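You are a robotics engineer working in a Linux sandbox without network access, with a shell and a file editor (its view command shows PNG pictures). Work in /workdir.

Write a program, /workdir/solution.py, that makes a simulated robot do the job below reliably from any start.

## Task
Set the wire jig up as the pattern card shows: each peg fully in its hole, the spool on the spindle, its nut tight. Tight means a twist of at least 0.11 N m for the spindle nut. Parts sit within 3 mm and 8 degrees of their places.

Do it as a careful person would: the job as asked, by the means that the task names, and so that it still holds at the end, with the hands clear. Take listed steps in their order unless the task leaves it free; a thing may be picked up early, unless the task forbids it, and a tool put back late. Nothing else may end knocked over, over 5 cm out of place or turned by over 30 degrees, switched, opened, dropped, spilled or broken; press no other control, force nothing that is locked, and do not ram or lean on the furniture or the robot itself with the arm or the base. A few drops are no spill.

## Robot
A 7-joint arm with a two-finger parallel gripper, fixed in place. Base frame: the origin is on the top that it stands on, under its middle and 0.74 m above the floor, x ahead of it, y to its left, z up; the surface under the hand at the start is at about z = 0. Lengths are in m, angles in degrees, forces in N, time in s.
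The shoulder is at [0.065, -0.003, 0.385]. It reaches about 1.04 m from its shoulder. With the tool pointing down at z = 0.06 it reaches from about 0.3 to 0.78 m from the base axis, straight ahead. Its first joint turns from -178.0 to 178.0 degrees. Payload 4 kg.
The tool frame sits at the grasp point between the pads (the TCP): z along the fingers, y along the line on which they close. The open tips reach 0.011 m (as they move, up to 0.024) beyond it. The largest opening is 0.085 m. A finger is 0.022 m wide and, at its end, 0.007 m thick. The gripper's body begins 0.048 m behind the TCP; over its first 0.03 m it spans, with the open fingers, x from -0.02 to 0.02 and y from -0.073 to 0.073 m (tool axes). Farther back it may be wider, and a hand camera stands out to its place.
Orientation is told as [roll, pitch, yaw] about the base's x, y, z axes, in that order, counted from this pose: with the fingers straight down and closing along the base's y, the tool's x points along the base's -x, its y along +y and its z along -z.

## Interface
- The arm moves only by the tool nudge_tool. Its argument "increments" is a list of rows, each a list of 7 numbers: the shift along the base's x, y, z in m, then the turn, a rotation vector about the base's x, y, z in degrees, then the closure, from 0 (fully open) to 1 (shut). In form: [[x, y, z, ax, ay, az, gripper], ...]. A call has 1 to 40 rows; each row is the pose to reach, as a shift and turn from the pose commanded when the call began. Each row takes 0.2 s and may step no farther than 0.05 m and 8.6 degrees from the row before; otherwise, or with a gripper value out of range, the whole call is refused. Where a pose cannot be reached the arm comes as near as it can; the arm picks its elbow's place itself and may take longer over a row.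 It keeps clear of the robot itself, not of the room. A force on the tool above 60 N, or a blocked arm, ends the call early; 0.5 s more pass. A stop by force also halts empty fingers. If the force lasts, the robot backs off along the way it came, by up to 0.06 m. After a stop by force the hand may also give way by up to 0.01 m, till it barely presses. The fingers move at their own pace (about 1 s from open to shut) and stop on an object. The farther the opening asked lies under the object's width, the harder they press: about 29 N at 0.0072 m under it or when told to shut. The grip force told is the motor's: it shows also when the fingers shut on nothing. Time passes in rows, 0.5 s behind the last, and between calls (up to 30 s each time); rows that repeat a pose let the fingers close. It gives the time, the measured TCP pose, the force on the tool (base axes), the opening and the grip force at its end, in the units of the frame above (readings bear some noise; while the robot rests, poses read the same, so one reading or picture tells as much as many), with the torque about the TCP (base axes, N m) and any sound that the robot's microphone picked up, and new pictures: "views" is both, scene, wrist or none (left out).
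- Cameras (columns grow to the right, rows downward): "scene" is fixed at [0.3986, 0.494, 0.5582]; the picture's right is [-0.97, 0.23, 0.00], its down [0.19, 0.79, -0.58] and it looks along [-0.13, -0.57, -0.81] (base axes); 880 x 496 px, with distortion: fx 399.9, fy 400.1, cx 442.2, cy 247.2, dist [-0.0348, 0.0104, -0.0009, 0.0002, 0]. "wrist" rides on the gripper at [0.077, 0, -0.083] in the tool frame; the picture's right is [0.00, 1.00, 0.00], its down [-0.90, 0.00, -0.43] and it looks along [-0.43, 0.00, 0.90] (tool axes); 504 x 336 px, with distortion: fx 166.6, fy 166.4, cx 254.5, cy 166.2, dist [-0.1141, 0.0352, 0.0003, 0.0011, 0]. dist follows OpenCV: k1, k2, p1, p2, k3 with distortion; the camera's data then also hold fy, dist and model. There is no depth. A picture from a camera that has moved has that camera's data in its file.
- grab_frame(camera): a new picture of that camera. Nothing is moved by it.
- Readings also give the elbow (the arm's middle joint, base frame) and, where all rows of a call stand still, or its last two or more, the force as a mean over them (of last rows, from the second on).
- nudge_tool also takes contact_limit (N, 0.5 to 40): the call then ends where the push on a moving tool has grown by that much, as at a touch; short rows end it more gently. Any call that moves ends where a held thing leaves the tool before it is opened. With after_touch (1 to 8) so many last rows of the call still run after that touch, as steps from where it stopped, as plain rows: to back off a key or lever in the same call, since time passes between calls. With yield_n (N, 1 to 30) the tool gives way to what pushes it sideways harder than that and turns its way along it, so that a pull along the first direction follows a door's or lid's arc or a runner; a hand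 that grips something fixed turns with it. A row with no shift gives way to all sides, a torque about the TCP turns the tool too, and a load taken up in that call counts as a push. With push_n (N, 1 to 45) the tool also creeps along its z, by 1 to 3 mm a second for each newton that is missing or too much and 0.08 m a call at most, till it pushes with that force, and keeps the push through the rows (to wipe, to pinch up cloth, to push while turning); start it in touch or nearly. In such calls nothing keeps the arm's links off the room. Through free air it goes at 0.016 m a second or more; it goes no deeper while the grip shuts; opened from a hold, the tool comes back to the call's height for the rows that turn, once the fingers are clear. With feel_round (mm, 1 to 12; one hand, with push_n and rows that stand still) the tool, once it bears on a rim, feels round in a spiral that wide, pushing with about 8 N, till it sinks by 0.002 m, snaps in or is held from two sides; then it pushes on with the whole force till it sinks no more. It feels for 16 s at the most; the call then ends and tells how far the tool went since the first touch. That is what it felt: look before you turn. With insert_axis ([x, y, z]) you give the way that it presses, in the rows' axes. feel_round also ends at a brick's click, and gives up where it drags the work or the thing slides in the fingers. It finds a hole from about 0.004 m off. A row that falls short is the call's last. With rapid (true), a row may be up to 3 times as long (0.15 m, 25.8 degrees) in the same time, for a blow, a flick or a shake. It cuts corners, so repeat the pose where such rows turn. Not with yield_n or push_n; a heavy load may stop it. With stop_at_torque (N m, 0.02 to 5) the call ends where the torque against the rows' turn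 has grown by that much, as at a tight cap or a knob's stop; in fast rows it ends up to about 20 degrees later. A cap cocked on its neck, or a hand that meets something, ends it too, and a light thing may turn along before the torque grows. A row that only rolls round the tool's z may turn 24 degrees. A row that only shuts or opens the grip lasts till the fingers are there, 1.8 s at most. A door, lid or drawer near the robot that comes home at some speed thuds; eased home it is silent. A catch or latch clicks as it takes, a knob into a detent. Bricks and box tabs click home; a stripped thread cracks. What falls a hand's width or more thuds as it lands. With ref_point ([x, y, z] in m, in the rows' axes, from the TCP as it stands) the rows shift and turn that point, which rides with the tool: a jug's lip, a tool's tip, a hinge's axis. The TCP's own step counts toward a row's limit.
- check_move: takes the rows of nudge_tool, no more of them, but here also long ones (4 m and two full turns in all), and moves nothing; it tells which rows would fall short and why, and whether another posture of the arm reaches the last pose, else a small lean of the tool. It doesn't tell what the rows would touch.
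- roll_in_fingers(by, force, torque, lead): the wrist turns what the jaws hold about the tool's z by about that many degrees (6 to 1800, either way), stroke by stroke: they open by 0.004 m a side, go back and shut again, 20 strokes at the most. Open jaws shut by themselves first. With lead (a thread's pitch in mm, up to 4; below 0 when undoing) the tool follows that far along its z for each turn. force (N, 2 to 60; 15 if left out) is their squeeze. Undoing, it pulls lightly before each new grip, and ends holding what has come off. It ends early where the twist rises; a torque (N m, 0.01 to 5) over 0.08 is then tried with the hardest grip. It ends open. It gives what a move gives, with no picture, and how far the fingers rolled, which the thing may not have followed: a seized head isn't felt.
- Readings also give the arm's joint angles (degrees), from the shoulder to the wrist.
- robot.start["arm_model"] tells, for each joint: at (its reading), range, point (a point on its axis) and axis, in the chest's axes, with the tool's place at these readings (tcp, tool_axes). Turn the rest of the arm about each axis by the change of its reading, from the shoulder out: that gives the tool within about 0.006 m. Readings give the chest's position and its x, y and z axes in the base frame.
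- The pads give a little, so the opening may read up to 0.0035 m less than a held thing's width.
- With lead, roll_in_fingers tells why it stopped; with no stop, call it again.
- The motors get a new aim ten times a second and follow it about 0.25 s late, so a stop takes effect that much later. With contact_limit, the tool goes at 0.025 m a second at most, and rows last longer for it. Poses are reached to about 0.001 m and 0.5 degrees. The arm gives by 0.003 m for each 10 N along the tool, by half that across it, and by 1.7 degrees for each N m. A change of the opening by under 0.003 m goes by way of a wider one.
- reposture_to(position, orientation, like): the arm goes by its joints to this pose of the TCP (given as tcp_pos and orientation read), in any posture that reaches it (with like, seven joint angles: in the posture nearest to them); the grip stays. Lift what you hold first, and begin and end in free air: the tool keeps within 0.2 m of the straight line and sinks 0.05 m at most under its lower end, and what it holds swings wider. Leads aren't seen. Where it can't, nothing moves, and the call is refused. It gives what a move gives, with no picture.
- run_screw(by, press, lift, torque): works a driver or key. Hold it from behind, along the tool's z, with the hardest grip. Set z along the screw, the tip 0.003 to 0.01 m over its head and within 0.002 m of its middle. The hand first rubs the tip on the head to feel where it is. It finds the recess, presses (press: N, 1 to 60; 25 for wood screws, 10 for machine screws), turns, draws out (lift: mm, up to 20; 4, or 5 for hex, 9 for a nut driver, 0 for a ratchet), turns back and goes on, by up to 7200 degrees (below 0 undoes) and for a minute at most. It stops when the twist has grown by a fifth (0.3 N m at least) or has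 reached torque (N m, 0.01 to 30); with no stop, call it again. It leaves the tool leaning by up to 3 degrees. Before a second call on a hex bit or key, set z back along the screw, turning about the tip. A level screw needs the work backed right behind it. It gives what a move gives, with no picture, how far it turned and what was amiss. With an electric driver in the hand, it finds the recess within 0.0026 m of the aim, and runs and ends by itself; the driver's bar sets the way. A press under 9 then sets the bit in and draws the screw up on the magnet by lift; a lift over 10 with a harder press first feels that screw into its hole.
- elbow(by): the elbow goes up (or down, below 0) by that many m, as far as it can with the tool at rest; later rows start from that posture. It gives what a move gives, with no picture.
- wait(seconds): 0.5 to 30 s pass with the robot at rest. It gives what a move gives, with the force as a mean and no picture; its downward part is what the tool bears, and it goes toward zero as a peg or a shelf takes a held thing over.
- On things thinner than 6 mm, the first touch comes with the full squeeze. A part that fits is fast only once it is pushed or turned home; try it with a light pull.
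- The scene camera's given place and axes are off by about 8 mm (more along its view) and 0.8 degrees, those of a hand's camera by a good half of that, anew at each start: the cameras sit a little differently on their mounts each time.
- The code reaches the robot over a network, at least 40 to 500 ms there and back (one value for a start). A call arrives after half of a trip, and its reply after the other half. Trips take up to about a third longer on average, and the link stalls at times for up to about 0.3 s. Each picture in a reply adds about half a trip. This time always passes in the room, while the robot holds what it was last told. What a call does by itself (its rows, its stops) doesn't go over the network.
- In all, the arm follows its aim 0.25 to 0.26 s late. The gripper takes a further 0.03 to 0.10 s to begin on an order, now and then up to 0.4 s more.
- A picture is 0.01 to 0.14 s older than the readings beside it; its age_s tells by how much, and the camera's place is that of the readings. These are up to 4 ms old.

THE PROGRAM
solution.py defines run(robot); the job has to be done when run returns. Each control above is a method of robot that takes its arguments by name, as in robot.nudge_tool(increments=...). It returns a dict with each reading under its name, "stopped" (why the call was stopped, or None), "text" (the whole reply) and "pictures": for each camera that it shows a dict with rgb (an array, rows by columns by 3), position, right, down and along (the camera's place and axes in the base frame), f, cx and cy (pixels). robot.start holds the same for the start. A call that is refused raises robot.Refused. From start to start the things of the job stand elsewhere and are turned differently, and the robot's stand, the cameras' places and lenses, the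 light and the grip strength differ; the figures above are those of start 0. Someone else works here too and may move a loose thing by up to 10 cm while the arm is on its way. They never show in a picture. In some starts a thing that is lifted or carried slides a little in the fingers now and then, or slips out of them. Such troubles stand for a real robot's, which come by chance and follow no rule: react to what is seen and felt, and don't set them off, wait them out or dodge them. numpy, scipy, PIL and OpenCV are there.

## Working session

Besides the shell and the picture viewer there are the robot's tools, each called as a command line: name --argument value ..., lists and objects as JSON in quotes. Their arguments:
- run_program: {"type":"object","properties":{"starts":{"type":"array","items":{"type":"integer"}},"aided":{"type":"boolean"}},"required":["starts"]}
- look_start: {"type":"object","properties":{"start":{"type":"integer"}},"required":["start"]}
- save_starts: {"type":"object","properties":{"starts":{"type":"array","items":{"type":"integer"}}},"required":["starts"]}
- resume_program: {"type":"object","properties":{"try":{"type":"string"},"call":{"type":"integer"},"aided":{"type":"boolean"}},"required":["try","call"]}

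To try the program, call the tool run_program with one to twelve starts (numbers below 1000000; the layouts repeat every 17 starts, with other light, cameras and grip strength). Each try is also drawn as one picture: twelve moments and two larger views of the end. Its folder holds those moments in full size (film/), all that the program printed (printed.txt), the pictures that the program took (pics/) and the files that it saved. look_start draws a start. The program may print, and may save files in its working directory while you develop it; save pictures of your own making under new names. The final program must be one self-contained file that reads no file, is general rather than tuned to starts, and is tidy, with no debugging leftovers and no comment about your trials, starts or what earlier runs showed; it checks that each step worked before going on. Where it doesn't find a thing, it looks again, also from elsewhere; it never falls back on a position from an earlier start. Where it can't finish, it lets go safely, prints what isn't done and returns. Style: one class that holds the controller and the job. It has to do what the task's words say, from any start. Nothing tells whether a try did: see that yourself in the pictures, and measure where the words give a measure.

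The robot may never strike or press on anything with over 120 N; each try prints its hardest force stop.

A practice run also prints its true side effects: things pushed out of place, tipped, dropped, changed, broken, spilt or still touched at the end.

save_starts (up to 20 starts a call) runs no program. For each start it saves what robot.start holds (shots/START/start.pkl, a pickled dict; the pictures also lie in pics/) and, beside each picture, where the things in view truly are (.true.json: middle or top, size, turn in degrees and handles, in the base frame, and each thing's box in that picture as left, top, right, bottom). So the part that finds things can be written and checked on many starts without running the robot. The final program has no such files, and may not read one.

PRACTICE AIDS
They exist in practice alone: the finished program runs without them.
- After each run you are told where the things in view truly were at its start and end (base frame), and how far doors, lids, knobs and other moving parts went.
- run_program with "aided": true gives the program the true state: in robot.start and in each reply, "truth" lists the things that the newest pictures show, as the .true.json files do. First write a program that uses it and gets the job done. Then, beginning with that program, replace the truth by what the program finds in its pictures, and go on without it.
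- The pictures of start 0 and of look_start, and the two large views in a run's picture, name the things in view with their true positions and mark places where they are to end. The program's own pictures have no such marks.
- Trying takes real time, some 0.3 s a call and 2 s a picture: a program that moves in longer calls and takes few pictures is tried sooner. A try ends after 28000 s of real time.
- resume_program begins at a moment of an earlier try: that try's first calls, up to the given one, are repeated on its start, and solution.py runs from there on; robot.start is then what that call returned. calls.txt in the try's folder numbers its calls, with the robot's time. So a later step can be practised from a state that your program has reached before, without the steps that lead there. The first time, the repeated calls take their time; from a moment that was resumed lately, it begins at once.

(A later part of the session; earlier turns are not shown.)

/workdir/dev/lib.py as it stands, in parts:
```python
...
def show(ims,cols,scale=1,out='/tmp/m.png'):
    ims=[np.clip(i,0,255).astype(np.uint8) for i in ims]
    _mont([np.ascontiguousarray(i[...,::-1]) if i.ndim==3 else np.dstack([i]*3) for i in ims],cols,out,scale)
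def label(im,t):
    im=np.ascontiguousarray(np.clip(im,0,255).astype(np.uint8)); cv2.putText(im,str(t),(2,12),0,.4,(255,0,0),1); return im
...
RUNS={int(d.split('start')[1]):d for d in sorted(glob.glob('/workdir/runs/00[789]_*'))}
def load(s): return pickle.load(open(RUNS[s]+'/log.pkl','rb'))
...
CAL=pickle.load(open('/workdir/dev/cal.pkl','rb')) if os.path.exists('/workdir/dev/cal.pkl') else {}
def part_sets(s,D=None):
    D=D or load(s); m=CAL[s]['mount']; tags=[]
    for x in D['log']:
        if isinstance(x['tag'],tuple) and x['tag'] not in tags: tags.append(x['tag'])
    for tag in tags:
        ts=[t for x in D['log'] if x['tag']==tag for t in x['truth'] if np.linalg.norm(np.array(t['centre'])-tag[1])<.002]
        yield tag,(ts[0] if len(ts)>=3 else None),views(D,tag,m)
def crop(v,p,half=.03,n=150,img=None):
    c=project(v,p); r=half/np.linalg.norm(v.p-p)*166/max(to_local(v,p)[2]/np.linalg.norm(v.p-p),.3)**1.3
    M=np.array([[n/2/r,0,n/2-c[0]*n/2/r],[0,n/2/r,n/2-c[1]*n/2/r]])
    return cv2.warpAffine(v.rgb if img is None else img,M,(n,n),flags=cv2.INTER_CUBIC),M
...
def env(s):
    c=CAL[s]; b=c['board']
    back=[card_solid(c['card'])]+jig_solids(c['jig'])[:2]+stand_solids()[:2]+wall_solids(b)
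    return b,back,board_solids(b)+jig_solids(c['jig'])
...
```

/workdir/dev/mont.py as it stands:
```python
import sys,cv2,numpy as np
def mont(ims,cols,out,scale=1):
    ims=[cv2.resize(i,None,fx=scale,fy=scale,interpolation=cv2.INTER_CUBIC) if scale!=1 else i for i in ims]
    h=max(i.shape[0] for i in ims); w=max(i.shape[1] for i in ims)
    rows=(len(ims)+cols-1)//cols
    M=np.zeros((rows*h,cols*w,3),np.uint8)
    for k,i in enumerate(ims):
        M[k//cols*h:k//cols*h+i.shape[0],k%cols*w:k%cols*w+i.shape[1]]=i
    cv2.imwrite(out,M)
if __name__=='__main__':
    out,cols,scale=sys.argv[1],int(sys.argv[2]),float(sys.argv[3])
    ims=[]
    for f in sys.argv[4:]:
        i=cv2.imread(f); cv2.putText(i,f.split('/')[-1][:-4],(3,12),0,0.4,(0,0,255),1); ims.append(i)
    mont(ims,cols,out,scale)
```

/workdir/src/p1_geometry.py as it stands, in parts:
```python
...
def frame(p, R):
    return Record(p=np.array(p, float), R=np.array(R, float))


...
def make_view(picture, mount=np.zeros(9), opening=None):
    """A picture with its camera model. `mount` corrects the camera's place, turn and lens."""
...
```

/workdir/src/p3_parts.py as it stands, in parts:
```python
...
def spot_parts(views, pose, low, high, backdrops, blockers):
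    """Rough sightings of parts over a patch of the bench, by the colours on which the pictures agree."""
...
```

```bash
cd /workdir && cat src/p5_motion.py; cat dev/collect1.py
```

```text
# ---------------------------------------------------------------- the robot and its job

class JigSetter:
    def __init__(self, robot):
        self.robot, self.reading = robot, robot.start
        self.aim = self.measured()              # the pose last commanded
        self.doubt = 1.0                        # variance of that, in units of the arm's own scatter
        self.opening = WIDE
        self.mount = np.zeros(9)
        self.board = self.card = self.jig = self.held = None
        self.loose, self.fitted = [], {}
        model = robot.start["arm_model"]
        chest = frame(robot.start["chest position"], np.transpose(robot.start["chest axes"]))
        joints = to_world(chest, model["point"])
        self.arm = Record(at=np.array(model["at"]), limits=np.transpose(model["range"]), joints=joints,
                          axes=unit(np.array(model["axis"]) @ chest.R.T), tool=self.measured())
        self.shoulder = np.array([*joints[0, :2], joints[1, 2]])
        self.upper_arm, self.forearm = (np.linalg.norm(joints[k + 2] - joints[k]) for k in (1, 3))
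        self.hand_length = np.linalg.norm(self.arm.tool.p - joints[5])

    # ------------------------------------------------------------ the arm

    def measured(self):
        orientation = Rotation.from_euler("xyz", self.reading["orientation"], degrees=True)
        return frame(self.reading["tcp_pos"], orientation.as_matrix() @ TOOL_DOWN)

    def posture(self, pose):
        """The elbow-up joint angles that reach a pose with some room to spare, or None."""
        wrist = pose.p - self.hand_length * pose.R[:, 2] - self.shoulder
        span, a, b = np.linalg.norm(wrist), self.upper_arm, self.forearm
        bend = np.degrees(np.arccos(np.clip((span ** 2 - a * a - b * b) / (2 * a * b), -1, 1)))
        if not 14 < bend < 141:
            return None
        lean = angle(wrist, UP) - np.degrees(np.arcsin(b * np.sin(np.radians(bend)) / span))
        heading = np.degrees(np.arctan2(wrist[1], wrist[0]))
        M = (turn(heading * UP) @ turn([0, lean + bend, 0])).T @ pose.R * [-1, -1, 1]
        fold = angle(M[:, 2], UP)
        first, last = -np.degrees([np.arctan2(M[1, 2], M[0, 2]), np.arctan2(M[2, 1], -M[2, 0])])
        if abs(first) > 110:
            first, fold, last = first % 360 - 180, -fold, last % 360 - 180
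        if abs(fold) > 110 or abs(last) > 160 or abs(self.polar(pose)[5]) > 155:
            return None
        angles = np.array([heading, lean, 0.0, bend, first, fold, last])
        return angles.tolist() if self.arm_clear(angles) else None

    def skeleton(self, angles):
        """The joints' places and axes, and the tool's pose, at the given joint angles."""
        moved, joints, axes = frame(np.zeros(3), np.eye(3)), [], []
        for joint, axis, change in zip(self.arm.joints, self.arm.axes, angles - self.arm.at):
            joints.append(to_world(moved, joint))
            axes.append(moved.R @ axis)
            moved.R = moved.R @ turn(axis * change)
            moved.p = joints[-1] - moved.R @ joint
        return np.array(joints), np.array(axes), frame(to_world(moved, self.arm.tool.p), moved.R @ self.arm.tool.R)

    def arm_clear(self, angles):
        """Whether joint angles are within range and keep the links off the card and the walls."""
        if np.any(angles < self.arm.limits[0] + 3) or np.any(angles > self.arm.limits[1] - 3):
            return False
        joints = self.skeleton(angles)[0]
        line = np.vstack([np.linspace(joints[k], joints[k + 2], 12) for k in (1, 3)])
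        solids = stand_solids()[2:] + (self.background() if self.board else [])
        return clearance(line[2:], solids, far=0.1) > LINK_RADIUS

    def trackable(self, poses):
        """Whether the arm can follow poses from here, which it does with the least motion of its joints."""
        angles = np.array(self.reading["joint angles"], float)
        for pose in poses:
            for _ in range(3):
                joints, axes, tool = self.skeleton(angles)
                jacobian = np.hstack([np.cross(axes, tool.p - joints), axes]).T
                error = np.r_[pose.p - tool.p, np.radians(turn_between(tool.R, pose.R))]
                angles += np.degrees(jacobian.T @ np.linalg.solve(jacobian @ jacobian.T + 1e-4 * np.eye(6), error))
            if np.linalg.norm(error) > 0.003 or not self.arm_clear(angles):
                return False
        return True

    def polar(self, pose):
        """Radius, heading, height, two tilts and spin; the spin is 0 with the camera outward."""
        x, y, _ = pose.p - self.shoulder
        heading = np.degrees(np.arctan2(y, x))
        R = turn(-heading * UP) @ pose.R
        tilt = unit(np.cross(-UP, R[:, 2])) * angle(-UP, R[:, 2])
        camera_side = turn(-tilt) @ R[:, 0]
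        return np.array([np.hypot(x, y), heading, pose.p[2], *tilt[:2],
                         np.degrees(np.arctan2(camera_side[1], camera_side[0]))])

    def from_polar(self, values):
        radius, heading, height, tilt_x, tilt_y, spin = values
        outward = turn(heading * UP)
        return frame(self.shoulder * [1, 1, 0] + outward[:, 0] * radius + height * UP,
                     outward @ turn([tilt_x, tilt_y, 0]) @ turn(spin * UP) * [1, -1, -1])

    def background(self):
        """The walls and the card or, until that is found, all the room where it may stand."""
        card = card_solid(self.card) if self.card else box(self.board, (-0.35, 0.13, 0), (0.35, WALLS[1], 0.27))
        return wall_solids(self.board) + [card]

    def fixtures(self):
        if not self.board:
            return []
        return board_solids(self.board) + self.background() + (jig_solids(self.jig) if self.jig else [])

    def obstacles(self, but=None):
        parts = [part for part in self.loose + list(self.fitted.values()) if part is not but]
        return stand_solids() + self.fixtures() + [s for part in parts for s in part_solids(part, part.margin)]

    def room(self, pose, solids, opening=None, load=None):
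        """The clearance of the hand, and of the part that it carries, at a pose."""
        points = hand_points(round(self.opening if opening is None else opening, 3))
        points += (part_points(load),) if load else ()
        return clearance(to_world(pose, np.vstack(points)), solids)

    def rows(self, poses):
        closure = float(np.clip(1 - self.opening / WIDE, 0, 1))
        return [[*map(float, pose.p - self.aim.p), *map(float, turn_between(self.aim.R, pose.R)), closure]
                for pose in poses]

    def send(self, poses, **options):
        """Runs poses as the rows of one call and keeps track of the pose commanded."""
        self.reading = self.robot.nudge_tool(increments=self.rows(poses), **options)
        stopped, now = self.reading["stopped"], self.measured()
        if stopped and "row's line" in stopped:
            way = unit(poses[-1].p - self.aim.p)
            self.aim, self.doubt = frame(self.aim.p + way * (way @ (now.p - self.aim.p)), self.aim.R), self.doubt + 0.3
        elif stopped:
            self.aim, self.doubt = now, 0.3
        elif "push_n" in options:
            self.aim, self.doubt = now, 50.0
        else:
            self.aim = poses[-1]
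        return stopped

    def settle(self):
        """In free air the measured pose tells where the commanded one lies."""
        now, self.doubt = self.measured(), self.doubt + 0.01
        gain = self.doubt / (self.doubt + 1)
        self.aim = frame(self.aim.p + gain * (now.p - self.aim.p),
                         turn(gain * turn_between(self.aim.R, now.R)) @ self.aim.R)
        self.doubt *= 1 - gain

    def line(self, p, R=None, step=0.03, **options):
        """Moves straight to a pose; returns why it stopped early, or None."""
        shift, twist = p - self.aim.p, turn_between(self.aim.R, self.aim.R if R is None else R)
        count = int(np.clip(np.ceil(max(np.linalg.norm(shift) / step, np.linalg.norm(twist) / 7)), 1, 40))
        return self.send([frame(self.aim.p + shift * k, turn(twist * k) @ self.aim.R)
                          for k in np.arange(1, count + 1) / count], **options)

    def set_fingers(self, opening):
        self.opening = float(np.clip(opening, 0, WIDE))
        self.send([self.aim])

    def route(self, goal, height):
        """Poses from here to the goal, by way of the given height if that is above either end."""
        start, end = self.polar(self.aim), self.polar(goal)
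        corners = [np.r_[v[:2], max(v[2], height), v[3:]] for v in (start, end)]
        stops, poses = [start, *corners, end], []
        for a, b in zip(stops, stops[1:]):
            dense = [self.from_polar(a + (b - a) * k) for k in np.linspace(0, 1, 9)]
            shift = max(np.linalg.norm(q.p - r.p) for q, r in zip(dense, dense[1:]))
            twist = max(np.linalg.norm(turn_between(q.R, r.R)) for q, r in zip(dense, dense[1:]))
            count = int(np.ceil(8 * max(shift / 0.042, twist / 7.2) - 1e-6))
            poses += [self.from_polar(a + (b - a) * (k + 1) / count) for k in range(count)]
        return poses or [goal]

    def clear_route(self, goal):
        """The lowest route on which the hand keeps clear of everything, or None."""
        solids = self.obstacles()
        ends = [self.room(pose, solids, load=self.held) for pose in (self.aim, goal)]
        for height in (0.0, 0.10, 0.13, 0.17, 0.22, 0.28, 0.34):
            poses = self.route(goal, height)
            halfway = [frame((a.p + b.p) / 2, b.R) for a, b in zip([self.aim] + poses, poses)]
            for pose in poses + halfway:
                near = [end + 0.15 * np.linalg.norm(pose.p - at.p) for end, at in zip(ends, (self.aim, goal))]
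                if self.room(pose, solids, load=self.held) < min(0.02, *near) - 0.002:
                    break
            else:
                if self.trackable(poses):
                    return poses
        return None

    def follow(self, poses):
        """Runs a route in as few calls as the rows' limits allow; tells whether it got there."""
        while poses:
            count = 1
            while count < min(40, len(poses)) and np.linalg.norm(turn_between(self.aim.R, poses[count].R)) < 100:
                count += 1
            if self.send(poses[:count]):
                return False
            poses = poses[count:]
        self.settle()
        return True

    def reposture(self, pose):
        """Takes a pose in free air with the elbow up and the wrist unwound."""
        orientation = Rotation.from_matrix(pose.R @ TOOL_DOWN).as_euler("xyz", degrees=True)
        try:
            self.reading = self.robot.reposture_to(position=pose.p.tolist(), orientation=orientation.tolist(),
                                                   like=self.posture(pose))
        except self.robot.Refused:
            return False
        self.aim, self.doubt = (self.measured(), 1.0) if self.reading["stopped"] else (pose, 0.0)
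        return not self.reading["stopped"]

    def unwind(self, spin=0.0):
        """Rises above the card's height and takes the arm's plain posture in front of the board."""
        self.line(self.aim.p + UP * np.clip(HIGH - self.aim.p[2], 0, 0.12), step=0.04)
        middle = to_world(self.board, [0, -0.08, 0]) if self.board else self.aim.p
        for place in (self.aim.p, middle):
            radius, heading = self.polar(frame(place, self.aim.R))[:2]
            home = self.from_polar([np.clip(radius, 0.38, 0.55), heading, HIGH, 0, 0, spin])
            if self.trackable([frame(p, self.aim.R) for p in np.linspace(self.aim.p, home.p, 9)]):
                self.line(home.p, step=0.04)
        return self.reposture(home)

    def travel(self, goal):
        """Goes to a pose in free air; tells whether it got there."""
        if abs(self.reading["joint angles"][2]) > 20:
            self.reading = self.robot.elbow(by=0.3)
        for _ in range(2):
            poses = self.clear_route(goal)
            if poses and self.follow(poses):
                return True
            if not self.unwind(self.polar(goal)[5]):
                break
        return False

    # ------------------------------------------------------------ looking

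    def snap(self):
        picture = self.robot.grab_frame(camera="wrist")["pictures"]["wrist"]
        return make_view(picture, self.mount, self.reading["gripper_width"])

    def viewpoints(self, target, distances, spots, slants=(0, 50), unlike=(), tilts=(0, 15, 30, 45)):
        """Poses that show a target at one of the picture's spots, the handiest first."""
        now, heading = self.polar(self.aim), self.polar(frame(target, self.aim.R))[1]
        settings = [now[3:]] + [(tilt * np.cos(a), tilt * np.sin(a), spin) for tilt in tilts
                                for a in np.radians(range(0, 360 if tilt else 1, 45)) for spin in range(-135, 136, 27)]
        options = []
        for setting in settings:
            R = self.from_polar([0, heading, 0, *setting]).R
            effort = np.linalg.norm(setting - now[3:]) / 60 + np.hypot(*setting[:2]) / 100
            for ahead, aside in spots:
                ray = R @ unit(np.array([-np.tan(np.radians(ahead)), np.tan(np.radians(aside)), 1]))
                novelty = min([angle(ray, other) for other in unlike], default=60)
                if slants[0] <= angle(ray, -UP) <= slants[1] and novelty > 22:
                    options += [(effort - min(novelty, 55) / 20 + 3 * distance / distances[0],
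                                 target - ray * distance - R @ CAMERA, R) for distance in distances]
        solids, fixtures = self.obstacles(), self.fixtures()
        for _, p, R in sorted(options, key=lambda option: option[0]):
            pose = frame(p, R)
            if (self.posture(pose) and not hidden(to_world(pose, CAMERA), target, fixtures)
                    and self.room(pose, solids, load=self.held) > 0.018):
                yield pose

    def look(self, target, *arguments, **options):
        """Takes a picture of a target from the handiest viewpoint that can be reached, or None."""
        for _, pose in zip(range(3), self.viewpoints(target, *arguments, **options)):
            if self.travel(pose):
                return self.snap()
        return None


import pickle, time
LOG=open('log.txt','w')
def P(*a): print(*[str(x).replace('np.float64','') for x in a],file=LOG,flush=True)
def run(robot):
    el=robot.elbow
    def elbow(**k):
        a=J.reading; r=el(**k); P('  elbow',a['joint angles'],r['joint angles'],round(r['clock']-a['clock'],1),np.round(1000*(np.array(r['tcp_pos'])-a['tcp_pos']),1),r['stopped']); return r
    robot.elbow=elbow
    rp=robot.reposture_to
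    def rep(**k):
        a=J.reading; r=rp(**k); P('  repost',a['joint angles'],r['joint angles'],round(r['clock']-a['clock'],1),r['stopped']); return r
    robot.reposture_to=rep
    J=JigSetter(robot); log=[]; things={}
    def note(tr):
        for t in tr or []:
            key=t['name'],tuple(t['centre'])
            things[key]=t
    grab=robot.grab_frame
    def snap(tag=None,cam='wrist'):
        r=robot.grab_frame(camera=cam); note(r['truth'])
        log.append(dict(tag=J.tag,cam=cam,pic=r['pictures'][cam],width=J.reading['gripper_width'],truth=r['truth'],q=J.reading['joint angles'],tcp=J.reading['tcp_pos'],ori=J.reading['orientation']))
        ik=J.posture(J.aim)
        P(J.tag,J.reading['clock'],'%.0f'%(time.time()-t0),J.reading['tcp_pos'],np.round(J.polar(J.aim)[3:]),J.reading['joint angles'],None if ik is None else np.round(ik))
        return make_view(r['pictures'][cam],J.mount,J.reading['gripper_width'])
    J.snap=snap; t0=time.time(); note(robot.start['truth'])
    send=J.send
    def send2(poses,**k):
        s=send(poses,**k)
        if s: print('STOPPED',s)
        return s
    J.send=send2
    def get(n): return [t for t in things.values() if t['name']==n]
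    jig=get('wire jig')[0]; Rj=turn(jig['yaw']*UP)
    J.board=find_board([make_view(robot.start['pictures']['scene'])])
    J.unwind(90*np.sign(J.polar(J.aim)[5])); J.tag='scene'; snap(cam='scene'); snap()
    c=J.board.p; B=J.board.R
    def above(c,h,direction,tag):
        # camera over c, tool x along +-direction
        best=None
        for sgn in (1,-1):
            for tilt in (0,15,-15,30,-30,40):
                x=sgn*direction; out=unit((c-J.shoulder)*[1,1,0])
                R=turn(np.cross(out,UP)*tilt)@np.c_[x,np.cross(-UP,x),-UP]
                ray=R@unit(np.array([-.12,0,1]))
                pose=frame(c-ray*h-R@CAMERA,R)
                if J.posture(pose) and J.room(pose,J.obstacles())>.02:
                    cost=abs(tilt)*4+abs(J.polar(pose)[5]-J.polar(J.aim)[5])
                    if best is None or cost<best[0]: best=cost,pose
        J.tag=tag
        if best and J.travel(best[1]): snap()
        else: print('NO POSE',tag)
    above(c,.42,B[:,1],'high'); above(c,.42,B[:,0],'high')
    b=get('jig parts board')[0]; J.board=frame(np.array(b['centre'])*[1,1,0],turn(b['yaw']*UP)); B=J.board.R
    k=get('jig pattern card')[0]; K=turn(k['yaw']*UP); Rk=K@turn([90-CARD_LEAN,0,0])
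    foot=np.array(k['centre'])*[1,1,0]-K[:,1]*.0965
    J.card=frame(foot+Rk@[-.066,.138,0],Rk)
    J.jig=frame(np.array(jig['centre'])*[1,1,0]-Rj[:,0]*.0335+UP*.034,Rj)
    J.tag='card'; J.look(J.card.p+Rk[:,2]*.01,(.25,.3),[(10,0),(0,30),(0,-30)],slants=(35,65),unlike=[-Rk[:,0],Rk[:,0],unit(Rk[:,0]-.8*Rk[:,2]),unit(-Rk[:,0]-.8*Rk[:,2])])
    for x in (-.32,-.16,0,.16,.32): above(J.board.p+B[:,0]*x,.26,B[:,0],'survey')
    names={'copper spool':'spool','spindle nut':'nut'}
    last={}
    for t in things.values():
        n=names.get(t['name'],t['name'])
        if n in SHAPES and not any(p.kind==n and np.linalg.norm(p.p-t['centre'])<.015 for p in J.loose):
            J.loose.append(Record(kind=n,p=np.array(t['centre']),axis=-UP,margin=.01,tilt=t['tilt']))
    J.tag='cal'; seen=[]
    for k in range(4):
        v=J.look(J.jig.p+UP*.001,(.16,.18),[(8,0)],slants=(0,10) if k==0 else (25,42),unlike=seen)
        if v: seen.append(unit(J.jig.p-v.p))
    todo=list(J.loose)
    while todo:
        todo.sort(key=lambda p:np.linalg.norm(p.p-J.aim.p)); p=todo.pop(0); seen=[]
        J.tag=(p.kind,tuple(p.p),p.tilt)
        for k in range(3):
            v=J.look(p.p,(.125,.145,.17,.2),[(22,0),(18,30),(18,-30),(-8,28),(-8,-28),(0,0)],slants=(15,48),unlike=seen)
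            if v: seen.append(unit(p.p-v.p))
            else: print('NO VIEW',J.tag)
    pickle.dump(dict(log=log,start=robot.start),open('log.pkl','wb'))
```

```bash
cd /workdir && cat dev/lib.py dev/t_fit.py dev/r_fit.py dev/fit.sh dev/t_spot.py
```

```text
import sys,pickle,glob,json,time,os
import numpy as np
sys.path.insert(0,'/workdir/dev')
from mont import mont as _mont
np.set_printoptions(precision=3,suppress=True,linewidth=200)
exec(''.join(open(f).read() for f in sorted(glob.glob('/workdir/src/p[0-9]*.py'))))
BT={0:(.478,.144,-135),1:(.478,.144,-135),2:(.443,.109,-135),3:(.49,.064,180),4:(.513,.18,-135),5:(.513,.18,-135),6:(.407,.144,-135),7:(.61,.236,0),8:(.44,-.136,180),9:(.44,.214,180),10:(.407,.215,-135),11:(.49,.164,180),12:(.61,.236,0),13:(.443,.25,-135),14:(.44,.214,180),15:(.478,.144,-135),16:(.61,.236,0)}
def true_board(s): b=BT[s%17]; return frame([b[0],b[1],0],turn(b[2]*UP))
def show(ims,cols,scale=1,out='/tmp/m.png'):
    ims=[np.clip(i,0,255).astype(np.uint8) for i in ims]
    _mont([np.ascontiguousarray(i[...,::-1]) if i.ndim==3 else np.dstack([i]*3) for i in ims],cols,out,scale)
def label(im,t):
    im=np.ascontiguousarray(np.clip(im,0,255).astype(np.uint8)); cv2.putText(im,str(t),(2,12),0,.4,(255,0,0),1); return im
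def upright(o): return np.ascontiguousarray(np.rot90(o))
RUNS={int(d.split('start')[1]):d for d in sorted(glob.glob('/workdir/runs/00[789]_*'))}
def load(s): return pickle.load(open(RUNS[s]+'/log.pkl','rb'))
def views(D,tag,mount=np.zeros(9)): return [make_view(x['pic'],mount,x['width']) for x in D['log'] if x['tag']==tag and x['cam']=='wrist']
def truth(D,name): return [t for x in D['log'] for t in x['truth'] if t['name']==name]
def yaw_of(pose): return np.degrees(np.arctan2(pose.R[1,0],pose.R[0,0]))
def wrap(a): return (a+180)%360-180
CAL=pickle.load(open('/workdir/dev/cal.pkl','rb')) if os.path.exists('/workdir/dev/cal.pkl') else {}
def part_sets(s,D=None):
    D=D or load(s); m=CAL[s]['mount']; tags=[]
    for x in D['log']:
        if isinstance(x['tag'],tuple) and x['tag'] not in tags: tags.append(x['tag'])
    for tag in tags:
        ts=[t for x in D['log'] if x['tag']==tag for t in x['truth'] if np.linalg.norm(np.array(t['centre'])-tag[1])<.002]
        yield tag,(ts[0] if len(ts)>=3 else None),views(D,tag,m)
def crop(v,p,half=.03,n=150,img=None):
    c=project(v,p); r=half/np.linalg.norm(v.p-p)*166/max(to_local(v,p)[2]/np.linalg.norm(v.p-p),.3)**1.3
    M=np.array([[n/2/r,0,n/2-c[0]*n/2/r],[0,n/2/r,n/2-c[1]*n/2/r]])
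    return cv2.warpAffine(v.rgb if img is None else img,M,(n,n),flags=cv2.INTER_CUBIC),M
NAMES={'copper spool':'spool','spindle nut':'nut'}
def true_parts(D,tags=('high','survey','scene','card')):
    out=[]
    for x in D['log']:
        if x['tag'] in tags:
            for t in x['truth']:
                n=NAMES.get(t['name'],t['name'])
                if n in SHAPES and not any(o['kind']==n and np.linalg.norm(o['c']-t['centre'])<.004 for o in out): out.append(dict(kind=n,c=np.array(t['centre']),tilt=t['tilt'],yaw=t['yaw']))
    return out
def env(s):
    c=CAL[s]; b=c['board']
    back=[card_solid(c['card'])]+jig_solids(c['jig'])[:2]+stand_solids()[:2]+wall_solids(b)
    return b,back,board_solids(b)+jig_solids(c['jig'])
def centre_of(p):
    sh=SHAPES[p.kind]; return p.p+p.axis*(sh[0][1]+sh[-1][2])/2
def draw(v,part,half=.03,n=150):
    im,M=crop(v,part.p,half,n); im=np.ascontiguousarray(np.clip(im,0,255).astype(np.uint8))
    for piece in SHAPES[part.kind]:
        for u in project(v,outline(piece,v.p,part.p[None],part.axis[None])[0]).reshape(-1,2):
            x,y=M@[*u,1]
            if 0<=x<n-1 and 0<=y<n-1: im[int(round(y)),int(round(x))]=(255,0,255)
    return im
exec(open('/workdir/dev/lib.py').read())
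R=[]
for s in [int(a) for a in sys.argv[2:]] or RUNS:
    D=load(s); b,back,sup=env(s)
    for tag,t,V in part_sets(s,D):
        if not t or len(V)<3: continue
        t0=time.time(); c=np.array(t['centre'])
        F=[f for f in spot_parts(V,frame(c*[1,1,0],np.eye(3)),(-.06,-.06),(.06,.06),back,sup) if f.kind==tag[0]]
        if not F: print(s,tag,'NOT SPOTTED'); continue
        g=min(F,key=lambda f:np.linalg.norm(f.p-c)); t1=time.time()
        p=fit_part(g,V,sup,back); e=(centre_of(p)-c)*1000; tilt=angle(p.axis,-UP)
        R.append(dict(s=s,kind=p.kind,e=e,tilt=tilt,tt=t['tilt'],score=p.score,gs=g.score,ims=[draw(v,p) for v in V],t=(t1-t0,time.time()-t1),part=p))
pickle.dump(R,open(sys.argv[1],'wb'))
exec(open('/workdir/dev/lib.py').read())
R=sum([pickle.load(open(f,'rb')) for f in ('/tmp/f1.pkl','/tmp/f2.pkl')],[])
for k in SHAPES:
    X=[r for r in R if r['kind']==k]; e=np.array([r['e'] for r in X])
    print(k,len(X),'med err',np.median(np.abs(e),0).round(2),'zbias',np.median(e[:,2]).round(1),'score',np.percentile([r['score'] for r in X],[0,10,50]).round(2),'spot',np.percentile([r['gs'] for r in X],[0,10,50]).round(2),np.mean([r['t'] for r in X],0))
bad=[r for r in R if np.hypot(*r['e'][:2])>1.5 or abs(r['e'][2])>2 or abs(r['tilt']-r['tt'])>4]
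ims=[]
for r in bad:
    print(r['s'],r['kind'],r['e'].round(1),round(r['tilt']),r['tt'],round(r['score'],2)); ims+=[label(i,f"{r['s']} {r['tt']}>{r['tilt']:.0f}") for i in r['ims']]
print('tilted',[(r['tt'],round(r['tilt'])) for r in R if r['tt']>1])
if ims: show(ims[:96],12)
export OMP_NUM_THREADS=1 OPENBLAS_NUM_THREADS=1
python dev/t_fit.py /tmp/f1.pkl 18 20 34 36 37 38 39 40 41 & python dev/t_fit.py /tmp/f2.pkl 42 43 44 45 46 47 48 49 50; wait; python dev/r_fit.py
exec(open('/workdir/dev/lib.py').read())
for s in [int(a) for a in sys.argv[1:]] or RUNS:
    D=load(s); m=CAL[s]['mount']; b,back,sup=env(s)
    V=views(D,'high',m)+views(D,'survey',m)
    t0=time.time(); F=spot_parts(V,b,(-.47,-.3),(.47,.24),back,sup); T=true_parts(D); txt=[]
    for f in F:
        d=[np.linalg.norm((t['c']-f.p)[:2]) if t['kind']==f.kind else 9 for t in T]; k=np.argmin(d)
        if d[k]<.012: T[k]['hit']=1; txt.append('%s%.2f/%d'%(f.kind[0],f.score,d[k]*1000))
        else: txt.append('FALSE-%s%.2f%s'%(f.kind[0],f.score,to_local(b,f.p)))
    print(s,round(time.time()-t0),' '.join(txt),'MISS',[(t['kind'],to_local(b,t['c'])) for t in T if 'hit' not in t])
```

```bash
cd /workdir && cat dev/t_jig.py dev/e2.py dev/e3.py dev/e4.py dev/base.py; ls runs; ls runs/009*44; python - <<'E'
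import pickle
d=pickle.load(open('shots/0/start.pkl','rb'))
print(d.keys()); print(d['text'] if 'text' in d else '')
E
```

```text
exec(open('/workdir/dev/lib.py').read())
out={}
for s in RUNS:
    D=load(s); b=true_board(s); t=truth(D,'wire jig')[0]
    back=wall_solids(b)+[box(b, (-0.35, 0.13, 0), (0.35, WALLS[1], 0.27))]
    t0=time.time(); res=[]
    def err(p): return (1000*(to_world(p,[.0335,0,0])-t['centre'])).round(0).astype(int).tolist()+[round(wrap(yaw_of(p)-t['yaw']))]
    jig=None
    for v in views(D,'high'):
        r=find_jig(v,frame(b.p+UP*.032,b.R),.25,range(0,360,5),stand_solids()[:1])
        res.append(r and (err(r[0]),len(r[1][1])))
        if r and jig is None: jig=r[0]
    if jig is None: print(s,res); continue
    S=[]
    for v in views(D,'cal'):
        r=find_jig(v,jig,.02,[0])
        res.append(r and len(r[1][1]))
        if r: S.append(r[1])
    t1=time.time()
    jig,m,e=fit_dots(S,jig,np.zeros(9))
    S=[(v,*measure_dots(v,jig,JIG_PITCH,.0045)) for v,_,_ in S]
    jig,m,e=fit_dots(S,jig,m)
    out[s]=dict(jig=jig,mount=m)
    print(s,res,'|',err(jig),round(jig.p[2]*1000,1),round(angle(jig.R[:,2],UP),1),(m*[1e3,1e3,1e3,1,1,1,100,1,1]).round(1),np.round(e,2),round(t1-t0,1),round(time.time()-t1,1))
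pickle.dump(out,open('/workdir/dev/cal.pkl','wb'))
def eul(R): return [float(v) for v in Rot.from_matrix(R@R0.T).as_euler('xyz',degrees=True)]
def run(robot):
    x=X(robot)
    def rep(p,R,**k):
        t=time.time()
        try:
            x.last=robot.reposture_to(position=[float(v) for v in p],orientation=eul(R),**k)
            print('rep',np.round(p,3),x.last['tcp_pos'],x.last['orientation'],x.last['joint angles'],x.last['clock'],x.last['stopped'],'real %.1f'%(time.time()-t))
        except robot.Refused as e: print('refused',e)
    s=robot.start['pictures']['scene']; c=s['position']; a=s['along']; d=s['down']; r=s['right']
    x.go([0.36,0.30,0.25],rmat([0,0,0]))
    p=c+0.33*a+0.10*d
    rep(p,np.c_[np.cross(a,d),a,d]); x.snap('scene')
    x.go(p,g=0.8,hold=5); x.snap('scene')
    rep(p,np.c_[np.cross(-a,d),-a,d]); x.snap('scene')
    rep(p,np.c_[-a,np.cross(d,-a),d]); x.snap('scene')
    x.go(p,g=0.6,hold=5); x.snap('scene')
    x.go(p,g=0,hold=5); x.snap('scene')
    rep(p,np.c_[a,np.cross(d,a),d]); x.snap('scene')
    # look at scene camera and at the base
    rep([0.5,0.25,0.45],rv([90,0,0])@rmat([0,0,90])); x.snap()
    rep([0.5,0.25,0.45],rv([90,0,0])@rmat([0,0,-90])); x.snap()
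    rep([0.35,0.1,0.25],rmat([0,0,180])); x.snap()
    rep([0.3,0.2,0.15],rmat([0,0,-140])); x.snap()
    # calibration views
    C=np.array([0.4776,0.1439,0.03])
    for tilt,spin in (([0,0,0],135),([0,0,0],45),([-25,-25,0],-45),([-25,-25,0],135),([-22,22,0],45),([22,-22,0],45)):
        R=rv(tilt)@rmat([0,0,spin]); rep(C-R[:,2]*0.09-R[:,0]*0.02,R); x.snap(tag='cal')
    x.save()
def run(robot):
    x=X(robot)
    R=rmat([0,0,135])
    x.go([0.4,0.35,0.25]); x.rep([0.42,0.36,0.1],R)
    for d in (0,0,.0003,.0003,.0003,-.0003,-.0003,-.0003,.001,-.001,.03,-.03,.03,-.03):
        x.raw([[d,0,0,0,0,0,0]],'dx %g'%d)
    x.raw([[0,0,0,0,0,0,0]]*5,'still')
    for g in (.2,.4,.6,.7,.8,.9,1): x.raw([[0,0,0,0,0,0,g]],'g %g'%g)
    x.g=1; x.go([0.42,0.36,0.035],R)
    x.raw([[0,0,-.001*k,0,0,0,1] for k in range(1,25)],'touch',contact_limit=3)
    x.raw([[0,0,0,0,0,0,1]]*3,'still')
    x.raw([[0,0,0.01,0,0,0,1]],'up')
    x.raw([[0,0,0,0,0,0,.6]],'open')
    x.raw([[0,0,-.001*k,0,0,0,.6] for k in range(1,25)],'touch',contact_limit=3)
    x.raw([[0,0,0.02,0,0,0,.6]],'up')
    x.raw([[0,0,0,0,0,0,.2]],'open')
    x.raw([[0,0,-.004*k,0,0,0,.2] for k in range(1,10)],'touch',contact_limit=3)
    x.raw([[0,0,0.02,0,0,0,.2]],'up')
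    x.go([0.42,0.36,0.09],R,g=.7)
    a=np.radians(-135.06); ex=np.array([np.cos(a),np.sin(a),0]); ey=np.array([-np.sin(a),np.cos(a),0]); c=np.array([0.4776,0.1437,0.034])
    up=np.array([0,0,1.])
    for P,D,(i,j) in (([.493,.343,0],.012,(0,-1)),([.465,.322,0],.02,(-2,-2)),([.351,.217,0],.028,(2,1))):
        P=np.array(P)
        x.go(P+up*.08,R,g=gw(D+.012),hold=2); x.snap()
        x.go(P+up*.04,R,hold=2); x.go(P+up*.04,R); x.snap()
        x.raw([[0,0,0,0,0,0,gw(D-.005)]],'close'); x.g=gw(D-.005); x.snap()
        x.go(P+up*.12,R); x.snap()
        H=c+ex*i*.02+ey*j*.02
        x.go(H+up*.08,R); x.go(H+up*.046,R);x.go(H+up*.046,R); x.snap()
        x.raw([[0,0,-.001*k,0,0,0,x.g] for k in range(1,25)],'touch',contact_limit=4); x.snap()
        r=x.raw([[0,0,0,0,0,0,x.g]]*3,'feel',push_n=10,feel_round=3); print(r['text']); x.snap()
        x.g=gw(D+.008); x.raw([[0,0,0,0,0,0,x.g]],'open')
        x.go(H+up*.08,R); r=x.snap()
        print([t for t in r['truth'] if np.hypot(t['centre'][0]-H[0],t['centre'][1]-H[1])<.02],H)
    x.save()
def run(robot):
    x=Y(robot)
    R=rmat([0,0,135])
    x.go([0.4,0.35,0.25]); x.rep([0.42,0.3,0.12],R,like=[36,45,0,110,0,30,-80])
    a=np.radians(-135.06); ex=np.array([np.cos(a),np.sin(a),0]); ey=np.array([-np.sin(a),np.cos(a),0]); c=np.array([0.4776,0.1437,0.034])
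    up=UP
    P=np.array([.419,.252,0]); D=.012
    x.go(P+up*.08,R,g=gw(D+.012)); x.go(P+up*.04); off=P-x.pose()[0]; print('off',off)
    x.go(g=gw(D-.008)); x.go(P+up*.1)
    H=c+ey*-.02; off[2]=0
    x.go(H+up*.06)
    for d in ([.002,0],[-.002,0],[0,.002],[0,-.002],[.0014,0],[-.0014,0],[0,.0014],[0,-.0014],[.0008,0],[-.0008,0],[0,.0008],[0,-.0008]):
        q=H-off+np.r_[d,0]
        x.go(q+up*.043); m=x.pose()[0]
        r=x.go(q+up*.026,step=.003,contact_limit=2,tag='touch'); n=x.pose()[0]
        print('   PROBE start',np.round((m+off-H)*1e3,1),'end',np.round((n+off-H)*1e3,1))
        x.go(q+up*.045)
    x.snap()
    x.go(H-off+up*.043); x.go(H-off+up*.034,step=.003,contact_limit=2); x.go(g=gw(.02)); x.go(H+up*.08); x.last=dict(x.last,truth=x.snap()['truth']); x.truth('brass peg',H)
    # spool
    S=np.array([.23,.098,0]); u=np.array([.17,.098,0]); u/=np.linalg.norm(u); t=np.cross(up,u)
    Rs=rv(t*15)@np.c_[u,-t,-up]
    x.go([.36,.17,.12],Rs,g=gw(.07)); x.snap()
    g=S+up*.003-Rs@np.array([-.006,0,tip(.054)])
    x.go(g-Rs[:,2]*.05); x.snap(); x.go(g); pm,Rm=x.pose(); loc=Rm.T@(S-pm); x.go(g=gw(.046)); x.snap(); x.go(g+up*.06); x.go(g+up*.08+u*.1); x.snap()
    sp=c+ex*.115+ey*.02; sp[2]=0
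    q=sp-Rs@loc
    x.go(q+up*.08); x.go(q+up*.062); x.snap()
    x.go(q+up*.015,step=.004,contact_limit=3,tag='touch'); x.snap();x.snap('scene')
    if x.p[2]>q[2]+.024:
        x.raw([[0,0,0,0,0,0,x.g]]*3,'feel',push_n=8,feel_round=3,insert_axis=[0,0,-1]); x.p,x.R=x.pose()
    x.go(g=gw(.066)); x.go(x.p+up*.06); x.last=dict(x.last,truth=x.snap()['truth']); x.truth('copper spool')
    N=np.array([.323,.152,0]); Rn=np.c_[u,-t,-up]
    Rn=rmat([0,0,135])
    x.go(N+up*.1,Rn,g=gw(.037)); x.snap(); x.go(N+up*(.005+tip(.025))); off=N-x.pose()[0]; x.snap(); x.go(g=gw(.018)); x.go(N+up*.12); x.snap()
    q=sp-off
    x.go(q+up*.09); x.go(q+up*.062); x.snap()
    x.go(q+up*.04,step=.003,contact_limit=2,tag='touch'); x.snap()
    for k in range(4):
        t0=time.time(); r=robot.roll_in_fingers(by=1800,lead=1.0,torque=0.16); print(r['text'],time.time()-t0); x.last=r
        x.last=dict(x.last,truth=x.snap()['truth']); x.truth('spindle nut')
        if r['stopped']: break
    x.p,x.R=x.pose(); x.g=gw(.04); x.go(x.p+up*.05); x.snap(); x.snap('scene')
    x.save()
import numpy as np, pickle, time, cv2
from scipy.spatial.transform import Rotation as Rot
R0=np.diag([-1.,1,-1])
def rmat(o): return Rot.from_euler('xyz',o,degrees=True).as_matrix()@R0
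def rv(v): return Rot.from_rotvec(v,degrees=True).as_matrix()
class X:
    def __init__(s,robot):
        s.r=robot; s.last=robot.start; s.g=0; s.log=[]
    def pose(s): return np.array(s.last['tcp_pos']),rmat(s.last['orientation'])
    def go(s,p,R=None,g=None,step=0.04,astep=8,hold=1,**kw):
        p0,Ra=s.pose()
        if R is None: R=Ra
        if g is not None: s.g=g
        d=np.array(p)-p0; w=Rot.from_matrix(R@Ra.T).as_rotvec(degrees=True)
        n=int(max(1,np.ceil(np.linalg.norm(d)/step),np.ceil(np.linalg.norm(w)/astep)))
        rows=[list(map(float,[*(d*k/n),*(w*k/n),s.g])) for k in range(1,n+1)]
        rows+= [rows[-1]]*hold
        t=time.time()
        s.last=s.r.nudge_tool(increments=rows,**kw)
        print('go',np.round(p,4),'->',s.last['tcp_pos'],s.last['orientation'],s.last['stopped'],'F',s.last['ft_force'],'w',s.last['gripper_width'],'clk',s.last['clock'],'real %.1f'%(time.time()-t))
        return s.last
    def snap(s,cam='wrist',tag=''):
        t=time.time()
        r=s.r.grab_frame(camera=cam)
        s.log.append((tag,cam,dict(s.last),r))
        print('snap',len(s.log)-1,tag,'real %.1f'%(time.time()-t))
        return r
    def save(s,name='log.pkl'):
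        pickle.dump(s.log,open(name,'wb'))
    def raw(s,rows,tag='',**kw):
        t=time.time()
        s.last=r=s.r.nudge_tool(increments=[[float(v) for v in w] for w in rows],**kw)
        extra={k:v for k,v in r.items() if not k.startswith('stopped') and k not in ('stopped','text','clock','tcp_pos','orientation','ft_force','moment','gripper_width','gripper_force','joint angles','elbow','chest position','chest axes','truth','pictures',"joints allow a turn about the tool's z of")}
        print(tag,r['tcp_pos'],r['orientation'],(r['stopped'] or '')[:60],'F',r['ft_force'],'M',r['moment'],'w',r['gripper_width'],r['gripper_force'],'clk',r['clock'],'real %.1f'%(time.time()-t),extra or '')
        return r
    def rep(s,p,R,**k):
        s.last=s.r.reposture_to(position=[float(v) for v in p],orientation=eul(R),**k)
        print('rep',np.round(p,4),s.last['tcp_pos'],s.last['orientation'],s.last['joint angles'],s.last['clock'],s.last['stopped'])
def eul(R): return [float(v) for v in Rot.from_matrix(R@R0.T).as_euler('xyz',degrees=True)]
def gw(w): return float(np.clip(1-w/0.0853,0,1))
def tip(w): return -0.0328+np.sqrt(0.057**2-(w/2-0.005)**2)
UP=np.array([0,0,1.])
class Y(X):
    def __init__(s,robot):
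        X.__init__(s,robot); s.p,s.R=s.pose()
    def go(s,p=None,R=None,g=None,step=0.04,astep=8,hold=0,tag='go',**kw):
        if R is None: R=s.R
        if p is None: p=s.p
        if g is not None: s.g=g
        d=np.array(p)-s.p; w=Rot.from_matrix(R@s.R.T).as_rotvec(degrees=True)
        n=int(max(1,np.ceil(np.linalg.norm(d)/step),np.ceil(np.linalg.norm(w)/astep)))
        rows=[[*(d*k/n),*(w*k/n),s.g] for k in range(1,n+1)]; rows+=[rows[-1]]*hold
        r=s.raw(rows,tag+' '+str(np.round(p,4)),**kw)
        pm,Rm=s.pose()
        if r['stopped'] and "row's line" in r['stopped']:
            u=d/np.linalg.norm(d); s.p=s.p+u*(u@(pm-s.p))
        elif r['stopped']: s.p,s.R=pm,Rm
        else: s.p,s.R=np.array(p,float),R
        return r
    def rep(s,p,R,**k):
        X.rep(s,p,R,**k); s.p,s.R=np.array(p,float),R
    def truth(s,name,near=None):
        T=[t for t in s.last['truth'] if t['name']==name]
        if near is not None: T.sort(key=lambda t:np.linalg.norm(np.array(t['centre'][:2])-near[:2]))
        print('TRUTH',T[:1]); return T[0] if T else None
002_start0
004_start0
005_start0
006_start0
007_start18
007_start20
008_start34
008_start36
008_start37
008_start38
008_start39
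008_start40
008_start41
008_start42
008_start43
009_start44
009_start45
009_start46
009_start47
009_start48
009_start49
009_start50
calls.txt
film
film.png
log.pkl
log.txt
pics
printed.txt
solution.py
dict_keys(['stopped', 'text', 'clock', 'tcp_pos', 'orientation', 'ft_force', 'moment', 'gripper_width', 'gripper_force', 'joint angles', 'elbow', 'chest position', 'chest axes', 'pictures', 'arm_model'])
clock: 0.0
tcp_pos: [0.2717, 0.4705, 0.2949]
orientation: [0.0, 0.0, 0.0]
ft_force: [-0.2, 0.1, -0.7]
moment: [0.0, 0.01, 0.04]
gripper_width: 0.0853
gripper_force: 0.1
joint angles: [61.1, 33.6, -7.5, 81.4, 4.6, 65.3, 110.7]
elbow: [0.1792, 0.2011, 0.7358]
chest position: [0.0, -0.0001, 0.385]
chest axes: [[1.0, -0.0002, 0.0], [0.0002, 1.0, 0.0], [0.0, 0.0, 1.0]]
```

View /workdir/start0/pics/000_scene.png

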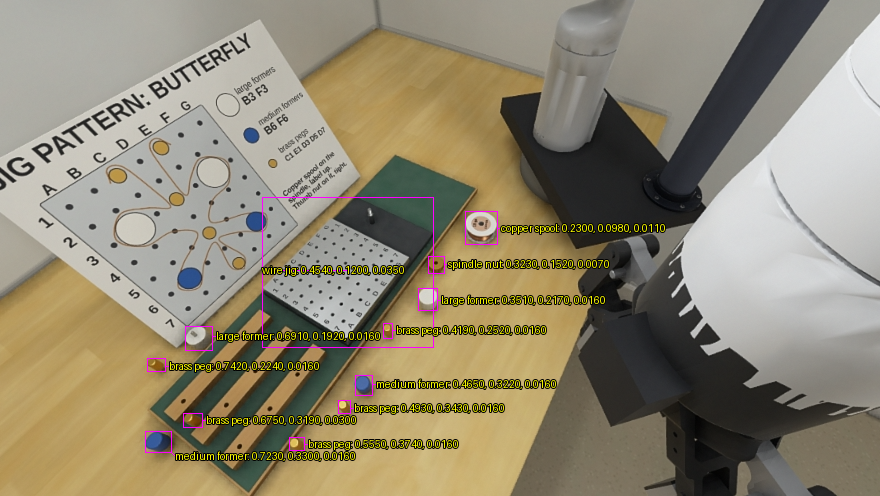

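```bash
cd /workdir && cat > dev/mk_sets.py <<'E'
exec(open('/workdir/dev/lib.py').read())
# cache close-view sets with their rough sightings
S=[]
for s in RUNS:
    D=load(s); b,back,sup=env(s)
    for tag,t,V in part_sets(s,D):
        if not t or len(V)<3: continue
        c=np.array(t['centre'])
        F=[f for f in spot_parts(V,frame(c*[1,1,0],np.eye(3)),(-.06,-.06),(.06,.06),back,sup) if f.kind==tag[0]]
        if not F: print(s,tag,'NOT SPOTTED'); continue
        g=min(F,key=lambda f:np.linalg.norm(f.p-c))
        pics=[(x['pic'],x['width']) for x in D['log'] if x['tag']==tag]
        S.append(dict(s=s,t=t,g=g,pics=pics))
pickle.dump(S,open('/workdir/dev/sets.pkl','wb')); print(len(S))
E
time OMP_NUM_THREADS=1 python dev/mk_sets.py; ls -la dev/sets.pkl
cat > /tmp/v.py <<'E'
exec(open('/workdir/dev/lib.py').read())
S=pickle.load(open('/workdir/dev/sets.pkl','rb')); ims=[]
for x in S:
    if x['g'].kind=='brass peg' and x['t']['tilt']>1 and len(ims)<72:
        V=[make_view(p,CAL[x['s']]['mount'],w) for p,w in x['pics']]
        for v in V: ims.append(label(crop(v,np.array(x['t']['centre']),.024,130)[0],f"{x['s']} {x['t']['tilt']}"))
show(ims,12)
E
python /tmp/v.py
```

```text
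196
-rw-r--r-- 1 agent agent 299083213 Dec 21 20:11 dev/sets.pkl
real	1m49.689s
user	1m44.627s
sys	0m3.182s
```

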